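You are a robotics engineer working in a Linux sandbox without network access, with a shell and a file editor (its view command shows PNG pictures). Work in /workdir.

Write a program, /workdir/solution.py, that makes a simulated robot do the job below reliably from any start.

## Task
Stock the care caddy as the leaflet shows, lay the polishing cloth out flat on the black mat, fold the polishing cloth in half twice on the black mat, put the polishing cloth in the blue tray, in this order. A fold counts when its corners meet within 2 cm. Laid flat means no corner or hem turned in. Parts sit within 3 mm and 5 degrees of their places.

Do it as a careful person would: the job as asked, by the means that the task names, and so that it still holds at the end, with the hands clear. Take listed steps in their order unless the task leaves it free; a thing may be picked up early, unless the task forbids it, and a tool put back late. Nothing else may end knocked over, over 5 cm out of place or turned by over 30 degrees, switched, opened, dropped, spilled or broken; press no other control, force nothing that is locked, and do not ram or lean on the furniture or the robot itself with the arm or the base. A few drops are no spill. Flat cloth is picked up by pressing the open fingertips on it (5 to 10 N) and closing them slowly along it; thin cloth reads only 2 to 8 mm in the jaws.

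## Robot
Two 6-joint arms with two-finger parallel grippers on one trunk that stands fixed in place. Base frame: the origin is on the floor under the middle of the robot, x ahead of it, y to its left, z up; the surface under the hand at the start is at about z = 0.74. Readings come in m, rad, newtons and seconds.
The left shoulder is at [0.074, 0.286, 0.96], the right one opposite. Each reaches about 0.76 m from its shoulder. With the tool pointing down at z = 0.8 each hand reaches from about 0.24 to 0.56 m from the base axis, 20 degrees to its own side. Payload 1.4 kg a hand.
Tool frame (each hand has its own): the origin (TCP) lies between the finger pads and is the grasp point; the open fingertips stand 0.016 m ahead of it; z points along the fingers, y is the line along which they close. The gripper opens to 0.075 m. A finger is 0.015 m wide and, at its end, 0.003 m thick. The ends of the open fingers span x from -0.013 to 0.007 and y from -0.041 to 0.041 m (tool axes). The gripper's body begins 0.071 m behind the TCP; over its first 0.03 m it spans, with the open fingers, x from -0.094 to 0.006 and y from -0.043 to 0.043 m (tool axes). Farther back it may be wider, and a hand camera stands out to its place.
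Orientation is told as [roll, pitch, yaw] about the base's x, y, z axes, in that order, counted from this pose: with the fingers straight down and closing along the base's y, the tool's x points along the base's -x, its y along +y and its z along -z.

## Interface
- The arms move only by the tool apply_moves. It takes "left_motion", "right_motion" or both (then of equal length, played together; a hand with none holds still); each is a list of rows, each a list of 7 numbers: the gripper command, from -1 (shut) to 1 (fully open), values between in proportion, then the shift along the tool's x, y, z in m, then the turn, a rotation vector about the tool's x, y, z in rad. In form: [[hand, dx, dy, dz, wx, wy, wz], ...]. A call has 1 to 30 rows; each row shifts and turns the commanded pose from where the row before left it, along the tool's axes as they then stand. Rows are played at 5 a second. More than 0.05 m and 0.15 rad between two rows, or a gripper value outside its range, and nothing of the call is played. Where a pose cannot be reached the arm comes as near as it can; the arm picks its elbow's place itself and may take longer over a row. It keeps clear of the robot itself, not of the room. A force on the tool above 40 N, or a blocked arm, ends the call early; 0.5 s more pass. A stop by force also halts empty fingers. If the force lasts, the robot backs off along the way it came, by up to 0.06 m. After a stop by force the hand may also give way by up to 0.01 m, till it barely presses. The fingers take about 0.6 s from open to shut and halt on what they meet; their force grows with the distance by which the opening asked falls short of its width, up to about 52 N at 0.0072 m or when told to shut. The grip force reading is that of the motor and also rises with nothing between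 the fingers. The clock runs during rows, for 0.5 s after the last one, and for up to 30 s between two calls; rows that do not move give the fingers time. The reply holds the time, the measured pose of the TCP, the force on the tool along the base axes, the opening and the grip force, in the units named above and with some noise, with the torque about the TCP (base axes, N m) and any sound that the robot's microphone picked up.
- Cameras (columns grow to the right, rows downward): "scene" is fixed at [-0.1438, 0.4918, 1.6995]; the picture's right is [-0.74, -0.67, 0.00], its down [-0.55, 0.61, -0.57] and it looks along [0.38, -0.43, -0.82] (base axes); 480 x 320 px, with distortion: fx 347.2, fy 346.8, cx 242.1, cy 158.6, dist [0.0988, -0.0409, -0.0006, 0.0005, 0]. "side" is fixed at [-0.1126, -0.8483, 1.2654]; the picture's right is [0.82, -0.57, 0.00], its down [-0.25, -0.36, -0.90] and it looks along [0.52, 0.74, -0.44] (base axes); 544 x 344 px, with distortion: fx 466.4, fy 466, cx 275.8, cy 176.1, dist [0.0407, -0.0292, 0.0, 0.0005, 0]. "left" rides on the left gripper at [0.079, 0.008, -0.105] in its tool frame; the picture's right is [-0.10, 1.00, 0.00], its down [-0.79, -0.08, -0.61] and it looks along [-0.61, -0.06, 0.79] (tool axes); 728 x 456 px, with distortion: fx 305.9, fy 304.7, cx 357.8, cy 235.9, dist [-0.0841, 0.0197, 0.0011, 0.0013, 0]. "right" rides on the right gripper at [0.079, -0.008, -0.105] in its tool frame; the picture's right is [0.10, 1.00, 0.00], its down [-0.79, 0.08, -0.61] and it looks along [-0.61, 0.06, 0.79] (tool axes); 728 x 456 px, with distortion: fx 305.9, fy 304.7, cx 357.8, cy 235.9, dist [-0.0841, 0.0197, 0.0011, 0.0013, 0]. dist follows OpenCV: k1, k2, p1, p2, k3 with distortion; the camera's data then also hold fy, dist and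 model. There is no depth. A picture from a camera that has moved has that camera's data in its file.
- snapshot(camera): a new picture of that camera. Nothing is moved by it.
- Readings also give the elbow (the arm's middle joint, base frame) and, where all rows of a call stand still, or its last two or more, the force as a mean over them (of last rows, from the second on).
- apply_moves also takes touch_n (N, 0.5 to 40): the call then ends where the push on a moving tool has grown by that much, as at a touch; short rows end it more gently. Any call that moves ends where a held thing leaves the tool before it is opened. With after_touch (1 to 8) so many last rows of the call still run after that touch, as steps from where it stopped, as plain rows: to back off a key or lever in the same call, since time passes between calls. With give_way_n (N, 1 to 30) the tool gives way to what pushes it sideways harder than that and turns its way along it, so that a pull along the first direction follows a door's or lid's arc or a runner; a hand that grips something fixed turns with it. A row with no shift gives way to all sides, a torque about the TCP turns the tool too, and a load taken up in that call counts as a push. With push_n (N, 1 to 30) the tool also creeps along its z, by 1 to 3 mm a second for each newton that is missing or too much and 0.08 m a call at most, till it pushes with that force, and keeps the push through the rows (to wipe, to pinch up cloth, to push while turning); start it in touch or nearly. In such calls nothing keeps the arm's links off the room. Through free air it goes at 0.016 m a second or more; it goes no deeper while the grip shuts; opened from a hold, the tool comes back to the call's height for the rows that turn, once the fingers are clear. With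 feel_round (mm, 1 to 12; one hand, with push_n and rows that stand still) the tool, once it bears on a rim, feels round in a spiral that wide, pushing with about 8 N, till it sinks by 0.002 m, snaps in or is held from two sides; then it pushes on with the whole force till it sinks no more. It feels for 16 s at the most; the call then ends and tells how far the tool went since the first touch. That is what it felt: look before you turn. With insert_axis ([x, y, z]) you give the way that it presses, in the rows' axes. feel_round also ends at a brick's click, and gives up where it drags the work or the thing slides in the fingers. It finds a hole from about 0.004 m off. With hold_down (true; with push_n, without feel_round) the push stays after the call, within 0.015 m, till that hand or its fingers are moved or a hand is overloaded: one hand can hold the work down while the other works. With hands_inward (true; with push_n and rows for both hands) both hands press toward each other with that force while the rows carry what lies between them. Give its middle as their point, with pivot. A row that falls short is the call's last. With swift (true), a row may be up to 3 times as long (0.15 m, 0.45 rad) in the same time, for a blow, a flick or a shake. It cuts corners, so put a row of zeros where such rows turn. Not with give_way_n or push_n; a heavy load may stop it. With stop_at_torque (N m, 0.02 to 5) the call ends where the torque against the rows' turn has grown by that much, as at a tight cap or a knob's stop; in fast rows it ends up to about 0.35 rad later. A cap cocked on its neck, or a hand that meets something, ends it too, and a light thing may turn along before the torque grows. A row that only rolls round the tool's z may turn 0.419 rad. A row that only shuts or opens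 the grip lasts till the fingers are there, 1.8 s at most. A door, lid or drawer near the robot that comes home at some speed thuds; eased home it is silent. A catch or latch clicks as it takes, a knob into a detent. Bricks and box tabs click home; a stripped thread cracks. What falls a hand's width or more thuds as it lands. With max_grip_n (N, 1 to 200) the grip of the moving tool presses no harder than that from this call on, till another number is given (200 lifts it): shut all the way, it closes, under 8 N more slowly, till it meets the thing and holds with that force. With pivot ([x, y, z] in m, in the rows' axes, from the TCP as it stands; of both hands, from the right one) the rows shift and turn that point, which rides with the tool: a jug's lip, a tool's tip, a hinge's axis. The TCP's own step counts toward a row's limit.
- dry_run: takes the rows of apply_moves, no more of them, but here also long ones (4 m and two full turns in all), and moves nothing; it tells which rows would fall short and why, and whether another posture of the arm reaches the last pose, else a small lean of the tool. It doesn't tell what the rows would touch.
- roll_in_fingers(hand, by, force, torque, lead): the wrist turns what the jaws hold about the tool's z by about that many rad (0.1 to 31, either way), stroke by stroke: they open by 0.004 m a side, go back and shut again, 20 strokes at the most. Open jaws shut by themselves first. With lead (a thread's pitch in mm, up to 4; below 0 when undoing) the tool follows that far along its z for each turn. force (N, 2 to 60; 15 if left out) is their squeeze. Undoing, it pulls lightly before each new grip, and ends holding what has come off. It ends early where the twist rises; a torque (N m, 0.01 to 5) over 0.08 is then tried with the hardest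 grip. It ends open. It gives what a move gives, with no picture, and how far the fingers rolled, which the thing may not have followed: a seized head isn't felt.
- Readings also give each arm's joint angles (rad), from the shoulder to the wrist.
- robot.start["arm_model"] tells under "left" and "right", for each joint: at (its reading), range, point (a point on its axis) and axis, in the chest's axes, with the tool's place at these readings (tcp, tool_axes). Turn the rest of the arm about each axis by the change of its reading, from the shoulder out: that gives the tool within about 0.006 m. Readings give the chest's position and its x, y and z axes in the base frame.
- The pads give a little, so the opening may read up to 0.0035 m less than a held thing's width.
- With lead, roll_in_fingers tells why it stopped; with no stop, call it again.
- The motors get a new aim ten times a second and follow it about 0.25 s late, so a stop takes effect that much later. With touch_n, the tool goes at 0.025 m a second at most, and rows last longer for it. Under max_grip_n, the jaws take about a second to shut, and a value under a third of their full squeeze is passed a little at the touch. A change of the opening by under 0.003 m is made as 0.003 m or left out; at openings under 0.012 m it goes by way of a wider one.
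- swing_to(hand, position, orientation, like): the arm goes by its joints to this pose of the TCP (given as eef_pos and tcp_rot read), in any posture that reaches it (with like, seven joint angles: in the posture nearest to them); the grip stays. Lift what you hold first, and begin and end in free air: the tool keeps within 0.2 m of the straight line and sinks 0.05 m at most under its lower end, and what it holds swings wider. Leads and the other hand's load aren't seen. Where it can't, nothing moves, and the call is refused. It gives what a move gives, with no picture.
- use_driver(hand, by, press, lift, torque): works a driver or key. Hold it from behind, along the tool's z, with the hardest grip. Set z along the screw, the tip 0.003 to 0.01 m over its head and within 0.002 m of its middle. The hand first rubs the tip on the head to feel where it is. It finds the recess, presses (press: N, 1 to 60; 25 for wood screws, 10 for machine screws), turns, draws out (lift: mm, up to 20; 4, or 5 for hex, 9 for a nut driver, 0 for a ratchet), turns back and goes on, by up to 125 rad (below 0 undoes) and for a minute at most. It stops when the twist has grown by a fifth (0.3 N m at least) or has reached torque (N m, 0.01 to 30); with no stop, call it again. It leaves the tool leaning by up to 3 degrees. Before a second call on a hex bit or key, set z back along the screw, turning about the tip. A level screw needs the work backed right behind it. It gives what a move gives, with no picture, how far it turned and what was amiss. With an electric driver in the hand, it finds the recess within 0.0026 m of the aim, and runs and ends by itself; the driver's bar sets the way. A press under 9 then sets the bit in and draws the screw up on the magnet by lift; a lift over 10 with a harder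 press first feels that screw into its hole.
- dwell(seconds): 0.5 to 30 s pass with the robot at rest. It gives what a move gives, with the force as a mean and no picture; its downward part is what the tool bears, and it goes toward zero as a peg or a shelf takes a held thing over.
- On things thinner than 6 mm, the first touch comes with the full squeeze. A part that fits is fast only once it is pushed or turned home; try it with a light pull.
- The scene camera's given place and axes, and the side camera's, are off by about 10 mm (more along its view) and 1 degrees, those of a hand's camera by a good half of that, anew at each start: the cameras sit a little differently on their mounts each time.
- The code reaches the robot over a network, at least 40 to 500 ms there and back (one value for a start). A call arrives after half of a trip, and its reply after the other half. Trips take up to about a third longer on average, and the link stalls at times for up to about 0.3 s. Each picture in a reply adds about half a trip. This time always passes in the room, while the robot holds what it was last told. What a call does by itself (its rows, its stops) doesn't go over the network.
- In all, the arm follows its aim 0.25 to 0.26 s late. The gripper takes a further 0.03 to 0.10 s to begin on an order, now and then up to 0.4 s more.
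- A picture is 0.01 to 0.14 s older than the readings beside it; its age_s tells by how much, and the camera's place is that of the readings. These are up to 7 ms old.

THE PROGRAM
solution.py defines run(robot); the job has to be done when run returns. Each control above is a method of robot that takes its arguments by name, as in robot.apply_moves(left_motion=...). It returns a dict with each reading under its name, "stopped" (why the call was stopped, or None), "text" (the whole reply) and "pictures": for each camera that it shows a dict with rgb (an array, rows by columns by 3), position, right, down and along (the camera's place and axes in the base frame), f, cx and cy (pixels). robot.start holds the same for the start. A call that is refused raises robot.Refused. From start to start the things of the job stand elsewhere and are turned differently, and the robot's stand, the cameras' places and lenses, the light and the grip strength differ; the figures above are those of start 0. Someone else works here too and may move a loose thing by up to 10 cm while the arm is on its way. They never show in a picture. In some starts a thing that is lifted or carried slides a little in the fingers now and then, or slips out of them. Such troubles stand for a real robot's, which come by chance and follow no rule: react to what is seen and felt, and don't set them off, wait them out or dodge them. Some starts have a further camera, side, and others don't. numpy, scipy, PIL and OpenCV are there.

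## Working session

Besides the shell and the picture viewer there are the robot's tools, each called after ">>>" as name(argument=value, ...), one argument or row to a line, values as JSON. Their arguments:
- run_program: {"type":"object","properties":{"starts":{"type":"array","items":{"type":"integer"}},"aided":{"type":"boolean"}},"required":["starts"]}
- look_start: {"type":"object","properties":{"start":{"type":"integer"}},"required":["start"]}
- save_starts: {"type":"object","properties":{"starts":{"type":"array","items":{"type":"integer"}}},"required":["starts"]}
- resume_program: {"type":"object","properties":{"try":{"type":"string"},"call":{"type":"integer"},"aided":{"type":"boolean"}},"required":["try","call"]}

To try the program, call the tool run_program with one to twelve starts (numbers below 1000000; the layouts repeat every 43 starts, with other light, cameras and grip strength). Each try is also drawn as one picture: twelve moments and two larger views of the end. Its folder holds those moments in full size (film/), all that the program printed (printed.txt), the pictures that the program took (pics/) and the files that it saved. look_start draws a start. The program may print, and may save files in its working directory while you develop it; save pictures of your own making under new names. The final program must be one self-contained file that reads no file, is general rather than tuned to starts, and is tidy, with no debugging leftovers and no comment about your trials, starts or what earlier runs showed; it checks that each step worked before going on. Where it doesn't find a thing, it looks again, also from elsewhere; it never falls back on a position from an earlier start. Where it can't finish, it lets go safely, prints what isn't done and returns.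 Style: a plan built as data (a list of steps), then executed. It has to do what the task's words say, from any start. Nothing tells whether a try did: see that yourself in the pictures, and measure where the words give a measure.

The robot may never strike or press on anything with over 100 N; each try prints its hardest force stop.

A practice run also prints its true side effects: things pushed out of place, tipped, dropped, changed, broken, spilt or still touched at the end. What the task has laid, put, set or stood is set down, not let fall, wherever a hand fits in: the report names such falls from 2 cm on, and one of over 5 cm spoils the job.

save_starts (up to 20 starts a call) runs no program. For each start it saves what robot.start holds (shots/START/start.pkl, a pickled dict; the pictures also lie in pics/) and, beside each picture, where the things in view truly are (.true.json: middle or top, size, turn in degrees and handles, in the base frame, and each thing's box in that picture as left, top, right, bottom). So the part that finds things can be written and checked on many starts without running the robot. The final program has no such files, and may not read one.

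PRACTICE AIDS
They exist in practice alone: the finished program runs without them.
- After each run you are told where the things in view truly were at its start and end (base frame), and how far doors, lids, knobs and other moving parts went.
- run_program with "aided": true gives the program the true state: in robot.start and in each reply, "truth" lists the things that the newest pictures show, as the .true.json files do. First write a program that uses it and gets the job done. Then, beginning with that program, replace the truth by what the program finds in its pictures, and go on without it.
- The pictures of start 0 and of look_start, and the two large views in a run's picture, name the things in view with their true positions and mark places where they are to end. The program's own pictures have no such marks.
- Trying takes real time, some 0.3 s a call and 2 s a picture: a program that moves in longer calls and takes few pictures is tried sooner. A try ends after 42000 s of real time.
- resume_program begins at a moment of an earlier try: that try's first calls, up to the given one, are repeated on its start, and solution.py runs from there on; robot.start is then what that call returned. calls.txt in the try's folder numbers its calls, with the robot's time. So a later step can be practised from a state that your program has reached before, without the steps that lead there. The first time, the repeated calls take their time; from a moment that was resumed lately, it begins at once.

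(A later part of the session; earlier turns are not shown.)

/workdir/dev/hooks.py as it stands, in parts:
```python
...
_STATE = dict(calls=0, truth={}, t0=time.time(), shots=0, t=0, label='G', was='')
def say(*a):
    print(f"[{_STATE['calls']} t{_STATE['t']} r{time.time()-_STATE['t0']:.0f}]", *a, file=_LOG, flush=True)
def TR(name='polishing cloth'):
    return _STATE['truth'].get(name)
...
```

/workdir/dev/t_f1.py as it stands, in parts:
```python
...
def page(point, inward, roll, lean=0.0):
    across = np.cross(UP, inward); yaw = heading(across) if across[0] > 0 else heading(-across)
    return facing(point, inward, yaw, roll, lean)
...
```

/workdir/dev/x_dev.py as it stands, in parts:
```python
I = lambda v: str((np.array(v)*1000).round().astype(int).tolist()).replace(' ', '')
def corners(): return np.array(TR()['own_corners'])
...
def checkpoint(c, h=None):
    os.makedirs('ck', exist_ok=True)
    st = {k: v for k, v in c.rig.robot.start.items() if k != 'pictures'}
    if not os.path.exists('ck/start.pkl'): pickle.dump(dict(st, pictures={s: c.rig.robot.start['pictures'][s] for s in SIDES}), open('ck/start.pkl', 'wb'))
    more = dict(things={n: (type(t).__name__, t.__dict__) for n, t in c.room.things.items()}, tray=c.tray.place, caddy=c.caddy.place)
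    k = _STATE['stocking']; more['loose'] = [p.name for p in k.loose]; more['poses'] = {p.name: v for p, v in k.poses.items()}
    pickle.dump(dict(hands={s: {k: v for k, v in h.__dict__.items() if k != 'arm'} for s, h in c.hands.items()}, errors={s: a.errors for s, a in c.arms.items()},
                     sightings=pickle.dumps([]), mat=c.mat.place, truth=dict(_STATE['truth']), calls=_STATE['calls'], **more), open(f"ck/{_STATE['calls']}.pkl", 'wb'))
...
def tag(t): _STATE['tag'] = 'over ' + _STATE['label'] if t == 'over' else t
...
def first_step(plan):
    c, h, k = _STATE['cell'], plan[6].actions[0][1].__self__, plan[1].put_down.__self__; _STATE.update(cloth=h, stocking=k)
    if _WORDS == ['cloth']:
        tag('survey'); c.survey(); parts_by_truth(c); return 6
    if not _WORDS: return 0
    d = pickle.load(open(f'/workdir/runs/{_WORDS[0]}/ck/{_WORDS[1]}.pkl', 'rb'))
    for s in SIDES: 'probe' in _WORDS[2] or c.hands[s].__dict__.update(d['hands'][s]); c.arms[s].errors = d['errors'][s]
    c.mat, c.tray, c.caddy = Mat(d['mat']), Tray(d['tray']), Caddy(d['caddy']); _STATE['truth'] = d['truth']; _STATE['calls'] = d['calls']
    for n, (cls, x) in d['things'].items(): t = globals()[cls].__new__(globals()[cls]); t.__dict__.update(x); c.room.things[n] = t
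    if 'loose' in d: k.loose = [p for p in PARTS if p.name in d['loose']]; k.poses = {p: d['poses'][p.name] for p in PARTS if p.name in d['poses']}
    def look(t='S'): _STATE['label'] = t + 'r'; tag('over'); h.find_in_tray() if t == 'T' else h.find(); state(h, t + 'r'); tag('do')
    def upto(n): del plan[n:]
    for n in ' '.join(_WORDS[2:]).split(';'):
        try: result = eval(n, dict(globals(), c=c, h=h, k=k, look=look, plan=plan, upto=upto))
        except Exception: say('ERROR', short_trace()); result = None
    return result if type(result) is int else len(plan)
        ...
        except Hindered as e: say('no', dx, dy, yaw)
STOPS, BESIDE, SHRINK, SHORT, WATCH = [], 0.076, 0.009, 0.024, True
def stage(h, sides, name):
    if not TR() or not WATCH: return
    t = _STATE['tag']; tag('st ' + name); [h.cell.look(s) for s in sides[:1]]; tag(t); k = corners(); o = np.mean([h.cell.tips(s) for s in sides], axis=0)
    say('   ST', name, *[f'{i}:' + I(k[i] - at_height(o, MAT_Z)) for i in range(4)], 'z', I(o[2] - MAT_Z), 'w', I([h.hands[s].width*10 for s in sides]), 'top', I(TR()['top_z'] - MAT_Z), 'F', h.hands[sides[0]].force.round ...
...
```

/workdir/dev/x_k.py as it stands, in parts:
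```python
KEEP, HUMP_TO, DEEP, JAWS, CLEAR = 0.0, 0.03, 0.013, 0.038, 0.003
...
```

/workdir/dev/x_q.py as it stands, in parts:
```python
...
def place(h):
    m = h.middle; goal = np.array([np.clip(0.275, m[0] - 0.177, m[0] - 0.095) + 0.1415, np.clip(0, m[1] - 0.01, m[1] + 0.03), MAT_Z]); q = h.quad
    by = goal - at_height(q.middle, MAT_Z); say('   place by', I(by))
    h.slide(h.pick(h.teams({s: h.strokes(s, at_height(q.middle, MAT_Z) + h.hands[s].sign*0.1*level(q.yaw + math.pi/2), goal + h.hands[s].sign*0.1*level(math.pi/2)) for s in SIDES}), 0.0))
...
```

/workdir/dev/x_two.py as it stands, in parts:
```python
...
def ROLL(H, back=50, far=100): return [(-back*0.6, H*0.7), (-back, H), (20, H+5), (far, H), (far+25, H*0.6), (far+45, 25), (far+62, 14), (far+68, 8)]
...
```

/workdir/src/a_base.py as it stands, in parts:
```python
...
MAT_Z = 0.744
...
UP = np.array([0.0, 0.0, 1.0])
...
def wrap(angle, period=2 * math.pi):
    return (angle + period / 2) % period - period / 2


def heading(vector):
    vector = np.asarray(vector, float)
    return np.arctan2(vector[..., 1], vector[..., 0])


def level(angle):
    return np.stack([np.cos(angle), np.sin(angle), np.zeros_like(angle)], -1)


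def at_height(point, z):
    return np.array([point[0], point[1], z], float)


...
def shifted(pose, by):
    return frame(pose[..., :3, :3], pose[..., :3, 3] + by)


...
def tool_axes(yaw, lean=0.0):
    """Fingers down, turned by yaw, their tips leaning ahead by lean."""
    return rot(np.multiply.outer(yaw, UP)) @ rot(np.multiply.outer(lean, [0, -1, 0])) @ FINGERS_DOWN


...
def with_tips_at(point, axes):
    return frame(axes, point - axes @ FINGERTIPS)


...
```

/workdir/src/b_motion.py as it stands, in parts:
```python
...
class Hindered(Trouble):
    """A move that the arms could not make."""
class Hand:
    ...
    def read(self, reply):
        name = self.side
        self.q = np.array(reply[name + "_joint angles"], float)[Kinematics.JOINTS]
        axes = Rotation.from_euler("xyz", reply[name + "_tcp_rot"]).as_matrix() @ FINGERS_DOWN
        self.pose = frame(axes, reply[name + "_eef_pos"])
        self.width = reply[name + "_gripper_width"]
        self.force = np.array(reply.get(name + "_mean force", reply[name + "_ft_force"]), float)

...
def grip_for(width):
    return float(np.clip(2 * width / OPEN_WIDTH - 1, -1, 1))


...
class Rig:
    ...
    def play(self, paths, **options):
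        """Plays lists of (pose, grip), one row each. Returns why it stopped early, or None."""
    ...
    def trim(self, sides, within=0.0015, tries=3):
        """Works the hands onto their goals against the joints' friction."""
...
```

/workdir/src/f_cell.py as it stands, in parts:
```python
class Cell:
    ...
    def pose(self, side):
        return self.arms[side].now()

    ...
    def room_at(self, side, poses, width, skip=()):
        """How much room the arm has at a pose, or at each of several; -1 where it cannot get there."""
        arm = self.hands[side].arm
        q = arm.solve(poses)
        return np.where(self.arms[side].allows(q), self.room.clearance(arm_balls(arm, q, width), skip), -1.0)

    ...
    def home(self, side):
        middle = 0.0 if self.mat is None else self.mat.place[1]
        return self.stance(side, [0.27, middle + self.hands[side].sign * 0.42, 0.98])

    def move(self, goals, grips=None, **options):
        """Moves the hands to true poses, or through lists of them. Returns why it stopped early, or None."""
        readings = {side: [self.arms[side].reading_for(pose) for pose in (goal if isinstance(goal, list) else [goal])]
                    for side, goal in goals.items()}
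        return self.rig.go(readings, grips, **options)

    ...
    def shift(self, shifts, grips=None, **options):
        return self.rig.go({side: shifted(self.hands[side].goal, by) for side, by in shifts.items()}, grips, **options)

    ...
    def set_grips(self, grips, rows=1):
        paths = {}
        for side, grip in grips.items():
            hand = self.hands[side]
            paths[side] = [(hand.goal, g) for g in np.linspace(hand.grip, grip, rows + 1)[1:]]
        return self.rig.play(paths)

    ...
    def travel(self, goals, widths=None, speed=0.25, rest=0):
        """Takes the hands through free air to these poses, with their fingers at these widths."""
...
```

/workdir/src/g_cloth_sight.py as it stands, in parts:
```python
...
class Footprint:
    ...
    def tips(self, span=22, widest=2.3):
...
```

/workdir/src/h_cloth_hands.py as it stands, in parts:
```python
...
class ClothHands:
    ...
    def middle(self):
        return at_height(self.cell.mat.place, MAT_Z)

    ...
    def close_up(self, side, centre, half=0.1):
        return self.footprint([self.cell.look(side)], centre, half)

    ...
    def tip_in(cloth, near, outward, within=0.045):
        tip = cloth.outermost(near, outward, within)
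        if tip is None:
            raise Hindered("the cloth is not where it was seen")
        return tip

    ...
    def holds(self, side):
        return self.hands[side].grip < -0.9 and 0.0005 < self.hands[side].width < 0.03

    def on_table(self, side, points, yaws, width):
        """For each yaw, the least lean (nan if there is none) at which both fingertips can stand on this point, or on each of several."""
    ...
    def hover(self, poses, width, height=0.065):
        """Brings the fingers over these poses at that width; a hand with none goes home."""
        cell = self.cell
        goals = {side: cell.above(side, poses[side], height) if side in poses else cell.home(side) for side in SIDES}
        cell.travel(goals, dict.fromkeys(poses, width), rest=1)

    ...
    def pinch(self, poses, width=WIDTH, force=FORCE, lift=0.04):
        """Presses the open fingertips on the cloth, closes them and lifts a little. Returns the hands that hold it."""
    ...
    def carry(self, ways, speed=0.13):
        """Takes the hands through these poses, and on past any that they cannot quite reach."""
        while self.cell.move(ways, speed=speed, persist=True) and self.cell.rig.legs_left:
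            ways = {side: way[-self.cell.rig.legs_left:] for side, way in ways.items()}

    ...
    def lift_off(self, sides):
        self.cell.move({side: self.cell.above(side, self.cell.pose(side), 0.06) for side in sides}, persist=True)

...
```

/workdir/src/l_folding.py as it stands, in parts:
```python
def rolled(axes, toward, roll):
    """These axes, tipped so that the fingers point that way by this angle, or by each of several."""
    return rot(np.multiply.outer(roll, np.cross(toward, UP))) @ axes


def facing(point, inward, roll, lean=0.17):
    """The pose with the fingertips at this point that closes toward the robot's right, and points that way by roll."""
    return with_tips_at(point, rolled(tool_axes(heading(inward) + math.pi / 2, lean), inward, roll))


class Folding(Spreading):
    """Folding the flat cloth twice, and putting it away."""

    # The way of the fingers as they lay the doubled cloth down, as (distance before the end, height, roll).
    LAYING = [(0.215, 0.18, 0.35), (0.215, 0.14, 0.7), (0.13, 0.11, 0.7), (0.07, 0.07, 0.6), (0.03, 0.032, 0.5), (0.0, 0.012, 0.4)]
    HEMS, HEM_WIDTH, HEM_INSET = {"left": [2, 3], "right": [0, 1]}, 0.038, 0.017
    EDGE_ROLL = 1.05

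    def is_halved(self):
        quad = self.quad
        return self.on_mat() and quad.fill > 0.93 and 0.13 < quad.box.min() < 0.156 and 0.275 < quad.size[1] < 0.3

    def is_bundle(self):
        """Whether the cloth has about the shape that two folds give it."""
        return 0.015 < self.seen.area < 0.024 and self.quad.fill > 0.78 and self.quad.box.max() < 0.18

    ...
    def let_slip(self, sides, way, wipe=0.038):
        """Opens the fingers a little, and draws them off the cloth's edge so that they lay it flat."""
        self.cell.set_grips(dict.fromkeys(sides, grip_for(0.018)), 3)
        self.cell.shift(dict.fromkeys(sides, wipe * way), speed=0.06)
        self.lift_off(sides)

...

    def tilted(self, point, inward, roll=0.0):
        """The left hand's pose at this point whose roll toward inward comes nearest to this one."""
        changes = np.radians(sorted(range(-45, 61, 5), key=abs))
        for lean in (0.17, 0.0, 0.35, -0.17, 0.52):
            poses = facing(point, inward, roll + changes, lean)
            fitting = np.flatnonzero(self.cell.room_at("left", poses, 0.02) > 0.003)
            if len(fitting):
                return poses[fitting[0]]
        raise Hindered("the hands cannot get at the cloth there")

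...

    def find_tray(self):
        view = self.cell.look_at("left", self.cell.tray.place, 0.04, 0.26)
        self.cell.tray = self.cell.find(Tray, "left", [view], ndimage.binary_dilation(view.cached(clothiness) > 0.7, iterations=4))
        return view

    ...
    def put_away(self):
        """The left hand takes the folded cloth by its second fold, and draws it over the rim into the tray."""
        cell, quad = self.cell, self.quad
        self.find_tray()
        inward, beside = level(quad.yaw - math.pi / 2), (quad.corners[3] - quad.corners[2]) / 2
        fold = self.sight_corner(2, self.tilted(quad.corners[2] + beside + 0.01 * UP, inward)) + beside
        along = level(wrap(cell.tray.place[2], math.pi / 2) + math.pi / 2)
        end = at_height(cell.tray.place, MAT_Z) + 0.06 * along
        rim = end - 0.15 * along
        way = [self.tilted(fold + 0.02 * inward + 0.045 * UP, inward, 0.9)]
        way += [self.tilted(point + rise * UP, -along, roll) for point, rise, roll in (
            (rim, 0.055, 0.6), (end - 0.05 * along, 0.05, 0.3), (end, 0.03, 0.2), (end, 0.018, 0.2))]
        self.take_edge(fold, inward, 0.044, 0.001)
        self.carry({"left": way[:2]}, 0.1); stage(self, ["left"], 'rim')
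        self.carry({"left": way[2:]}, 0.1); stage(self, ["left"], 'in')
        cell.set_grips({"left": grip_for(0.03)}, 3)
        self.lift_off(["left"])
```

```bash
cd /workdir; cp -r src bak_src_143; python3 - <<'E'
p='src/l_folding.py'; s=open(p).read()
a=s.index("    def tilted(self"); b=s.index("    def find_tray(self")
new='''    def tilted(self, points, inward, roll, leans=(0.17, 0.35, 0.0, 0.52, -0.17), width=0.02):
        """The left hand's axes, rolled toward inward by as nearly this much as it can, with which it can be at all these points."""
        changes, leans = np.radians(np.arange(-45, 61, 5)), np.array(leans)
        axes = np.array([rolled(tool_axes(heading(inward) + math.pi / 2, lean), inward, roll + changes) for lean in leans])
        fitting = np.all([self.cell.room_at("left", with_tips_at(point, axes), width) > 0.003 for point in np.atleast_2d(points)], axis=0)
        if not fitting.any():
            raise Hindered("the hands cannot get at the cloth there")
        costs = np.abs(changes) + 0.6 * np.abs(leans - leans[0])[:, None]
        return axes[fitting][np.argmin(costs[fitting])]

    def sight_corner(self, side, i):
        """A corner of the cloth, as this hand's camera shows it from where it is."""
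        near = self.quad.corners[i]
        corner = self.close_up(side, near, 0.12).corner(near, self.quad.inwards[i], 0.033)
        if corner is None:
            raise Hindered("the cloth is not where it was seen")
        say('   corner', i, I(corner - near), 'less truth', nearest_truth(corner))
        return at_height(corner, MAT_Z)

    @staticmethod
    def astride(edge, axes, width):
        """The pose with these axes whose lower fingertip is at this point."""
        return with_tips_at(edge - (width / 2 + 0.003) * axes[:, 1], axes)

    def lift_fold(self, ahead, inward):
        """The right hand pinches the fold near the cloth's left end, and holds it up, leaning out of the left hand's way."""
        cell, yaw, offset = self.cell, heading(-inward), 0.028 * inward + 0.018 * ahead
        point = at_height(self.quad.corners[3] + offset, MAT_Z)
        axes = tool_axes(yaw, np.nan_to_num(self.on_table("right", point, [yaw], 0.042)[0], nan=0.7))
        self.hover({"right": with_tips_at(point, axes)}, 0.042, 0.09)
        if not self.pinch({"right": with_tips_at(self.sight_corner("right", 3) + offset, axes)}, 0.042, self.FORCE, 0.015):
            raise Hindered("the cloth did not come up in the fingers")
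        stage(self, ['right'], 'pinched')
        cell.move({"right": with_tips_at(at_height(cell.tips("right"), MAT_Z + 0.045) + 0.008 * ahead, tool_axes(yaw, 0.75))}, speed=0.08, rest=1)

    def take_corner(self, ahead, inward, lean):
        """The left hand's lower finger goes under the lifted edge and along it to the far corner, where the hand shuts on both layers."""
        cell, near = self.cell, at_height(self.quad.corners[2], MAT_Z + 0.005)
        leans = lean + np.array([0, -0.17, 0.17, -0.35])
        axes = self.tilted([near - back * ahead + depth * inward + 0.022 * UP for back in (0.03, 0.08) for depth in (-0.01, 0.035)], inward, self.EDGE_ROLL, leans, self.JAWS)
        cell.travel({"left": self.astride(near - 0.02 * ahead - 0.035 * inward + 0.085 * UP, axes, self.JAWS)}, {"left": self.JAWS}, rest=1)
        tag('st lifted'); corner = self.tip_in(self.close_up("left", near), near, ahead - inward); tag('do')
        say('   tip', I(corner - near), 'less truth', nearest_truth(corner), 'axes', axes[:, 2].round(2))
        edge = at_height(corner, MAT_Z + 0.004) - BESIDE * ahead
        entry = edge - ((edge - cell.tips("right")) @ ahead - 0.04) * ahead
        cell.move({"left": [self.astride(entry - 0.03 * inward + rise * UP, axes, self.JAWS) for rise in (0.04, 0.002)]}, speed=0.12, rest=1)
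        cell.move({"left": [self.astride(point + DEEP * inward, axes, self.JAWS) for point in (entry, edge + 0.004 * UP)]}, speed=0.06, rest=1)
        stage(self, ['left'], 'slid'); cell.set_grips({"left": -1.0}, 6)
        cell.set_grips({"right": grip_for(0.03)}, 3)
        cell.shift({"right": -0.06 * cell.pose("right")[:3, 2]}, persist=True)
        cell.travel({"right": cell.home("right")}); stage(self, ['left'], 'freed')
        if not self.holds("left"):
            raise Hindered("the cloth's edge did not come between the fingers")
        return edge

    def arc(self, start, ahead, inward, lean, angles):
        """Poses that carry the cloth's left end from this point round its middle."""
        poses = []
        for angle in np.radians(angles):
            reach = 0.126 * (1 - 0.12 * math.sin(2 * angle) ** 2 if angle < math.pi / 2 else 0.98)
            point = start + (0.139 - reach * math.cos(angle)) * inward + 0.6 * reach * math.sin(angle) * UP
            roll = np.clip(math.pi / 2 - angle - 0.6 * math.sin(angle), ROLL if angle > 2.3 else 0.0, self.EDGE_ROLL)
            poses.append(with_tips_at(point, self.tilted(point, inward, roll, lean + np.array([0, 0.17, -0.17]))))
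        return poses

    def fold_again(self):
        """The left hand takes the halved cloth's far left corner, and turns that half over onto the other like a page."""
        ahead, inward = level(self.quad.yaw), level(self.quad.yaw - math.pi / 2)
        landing = 0.014 * UP - (BESIDE + SHRINK) * ahead - SHORT * inward
        axes = self.tilted(at_height(self.quad.corners[1], MAT_Z) + landing + 0.012 * inward, inward, ROLL)
        lean = math.asin(axes[:, 2] @ ahead)
        self.lift_fold(ahead, inward)
        start = self.take_corner(ahead, inward, lean)
        self.carry({"left": self.arc(start, ahead, inward, lean, [20, 35, 50, 65, 80, 95])}, 0.1); stage(self, ["left"], 'top')
        self.finish(landing, axes, ahead, inward, lean)

    def finish(self, landing, axes, ahead, inward, lean):
        self.mem = dict(axes=axes, ahead=ahead, inward=inward, lean=lean); checkpoint(self.cell, self)
        end = self.sight_corner("left", 1) + landing
        way = self.arc(at_height(end - 0.26 * inward, MAT_Z + 0.004), ahead, inward, lean, [110, 125, 140, 152])
        self.carry({"left": way + [with_tips_at(end + 0.01 * UP - 0.004 * inward, axes), with_tips_at(end, axes)]}, 0.1); stage(self, ["left"], 'placed')
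        release(self, inward)

    def take_edge(self, edge, inward):
        """Slides the left hand's lower finger under the folded cloth's rounded edge, and shuts the other on it."""
        cell = self.cell
        axes = self.tilted([edge + depth * inward + 0.022 * UP for depth in (-0.01, 0.025)], inward, self.EDGE_ROLL, width=self.JAWS)
        over, before, under = [self.astride(edge + depth * inward + rise * UP, axes, self.JAWS)
                               for depth, rise in ((-0.03, 0.04), (-0.02, 0.003), (0.013, 0.001))]
        cell.travel({"left": over}, {"left": self.JAWS})
        cell.move({"left": before}, speed=0.12, rest=1)
        cell.rig.trim(["left"]); stage(self, ["left"], 'before')
        cell.move({"left": under}, speed=0.06, rest=1); stage(self, ["left"], 'under')
        cell.set_grips({"left": -1.0}, 6); stage(self, ["left"], 'shut')
        if not self.holds("left"):
            cell.move({"left": over}, {"left": grip_for(self.JAWS)})
            raise Hindered("the cloth's edge did not come between the fingers")

'''
s=s[:a]+new+s[b:]
s=s.replace("    EDGE_ROLL = 1.05\n","    EDGE_ROLL, JAWS = 1.05, 0.045\n")
a=s.index('def facing('); b=s.index('class Folding')
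s=s[:a]+s[b:]
a=s.index("        fold = self.sight_corner(2")
s=s[:a]+'''        point = at_height(quad.corners[2] + beside, MAT_Z + 0.01)
        self.hover({"left": with_tips_at(point, self.tilted(point, inward, 0.0))}, 0.07, 0.09)
        fold = self.sight_corner("left", 2) + beside
        along = level(wrap(cell.tray.place[2], math.pi / 2) + math.pi / 2)
        end = at_height(cell.tray.place, MAT_Z) + 0.06 * along
        stations = [(fold + 0.02 * inward + 0.045 * UP, inward, 0.9)] + [(end - back * along + rise * UP, -along, roll) for back, rise, roll in (
            (0.15, 0.055, 0.6), (0.05, 0.05, 0.3), (0.0, 0.03, 0.2), (0.0, 0.018, 0.2))]
        way = [with_tips_at(point, self.tilted(point, toward, roll)) for point, toward, roll in stations]
        self.take_edge(fold, inward)
        self.carry({"left": way[:2]}, 0.1); stage(self, ["left"], 'rim')
        self.carry({"left": way[2:]}, 0.1); stage(self, ["left"], 'in')
        cell.set_grips({"left": grip_for(0.03)}, 3)
        self.lift_off(["left"])
'''
open(p,'w').write(s)
p='dev/x_dev.py'; s=open(p).read()
s=s.replace("STOPS, BESIDE, SHRINK, SHORT, WATCH = [], 0.076, 0.009, 0.024, True","""STOPS, BESIDE, SHRINK, SHORT, WATCH, DEEP, ROLL, MODE = [], 0.024, 0.012, 0.034, True, 0.022, 0.35, 'C'
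def nearest_truth(p):
    if not TR(): return ''
    d = p - corners(); return [I(x) for x in d[np.argsort(np.linalg.norm(d, axis=1))[:2]]]
def release(h, inward):
    cell, hand = h.cell, h.hands['left']
    if MODE == 'A': return h.let_slip(['left'], inward)
    y = cell.pose('left')[:3, 1]
    cell.rig.play({'left': [(shifted(hand.goal, -w/2*y), grip_for(w)) for w in (0.012, 0.025, 0.038, 0.05, 0.05)]}) and cell.set_grips({'left': grip_for(0.05)}, 3)
    stage(h, ['left'], 'opened')
    if MODE == 'D': cell.shift({'left': 0.035*inward}, speed=0.06); stage(h, ['left'], 'wiped')
    h.lift_off(['left'])
def again(h):
    m = h.mem; h.finish(0.014*UP*HIGH - (BESIDE + SHRINK)*m['ahead'] - SHORT*m['inward'], m['axes'], m['ahead'], m['inward'], m['lean'])
HIGH = 1.0""")
s=s.replace("    k = _STATE['stocking']; more['loose']","    if h is not None and hasattr(h, 'mem'): more['h'] = dict(mem=h.mem, quad=h.quad)\n    k = _STATE['stocking']; more['loose']")
s=s.replace("    if 'loose' in d:","    h.__dict__.update(d.get('h', {}))\n    if 'loose' in d:")
open(p,'w').write(s)
E
cat dev/x_smoke.py; cat dev/x_h.py dev/x_v.py
```

```text
def smoke(robot):
    cell = Cell(robot); plan = make_plan(cell); global _WORDS; _WORDS = ['cloth']; first_step(plan); h = _STATE['cloth']
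    def put(c, a, b):
        _STATE['fake'] = np.array(c[:2]) + np.array([[-a, -b], [a, -b], [a, b], [-a, b]]); tag('over'); h.find(); say(I(h.quad.size), I(h.quad.middle))
    h.find_tray = lambda: None; m = h.best_place(); put(m, .143, .143); h.fold_once()
    c = [max(h.middle[0] - 0.135, 0.31) + 0.06, m[1]]; put(c, .073, .143); h.fold_again()
    put([c[0], c[1] - 0.07], .073, .073); h.put_away(); say('OK')
_run = smoke
class Late(BaseException): pass
_begin = begin
def begin(step):
    if time.time() - _STATE['t0'] > LIMIT: raise Late()
    _begin(step)
def once(step, action, mishaps):
    begin(step)
    try: action()
    except mishaps as m: say('MISHAP', m, short_trace() if not isinstance(m, Trouble) else ''); step.put_down()
    tag('over'); step.look(); after(step)
def cycles(robot):
    cell = Cell(robot); plan, mishaps = make_plan(cell), (Trouble, robot.Refused, ValueError, IndexError)
    first_step(plan); h = _STATE['cloth']; start = int(os.getcwd().split('start')[-1])
    try:
        carry_out(plan[6], mishaps); n = 0
        while time.time() - _STATE['t0'] < AGAIN or n == 0:
            if not carry_out(plan[7], mishaps): break
            if not carry_out(plan[8], mishaps): say('F1 FAILED'); continue
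            second(h, plan, mishaps, start, n); n += 1
    except Late: say('LATE')
_run = cycles
LIMIT, AGAIN = 3300, 1900
def second(h, plan, mishaps, start, n):
    h.RIDGE_FIRST = (STARTS.index(start) + n) % 2 == 0
    once(plan[9], h.fold_again, mishaps); say('   quartered', h.is_quartered())
    if h.is_bundle():
        once(plan[9], h.square_up, mishaps); say('   quartered', h.is_quartered())
    if h.is_bundle(): carry_out(plan[10], mishaps)
STARTS = [0, 3, 4, 5, 6, 8, 9, 10, 12, 14, 16, 31]
```

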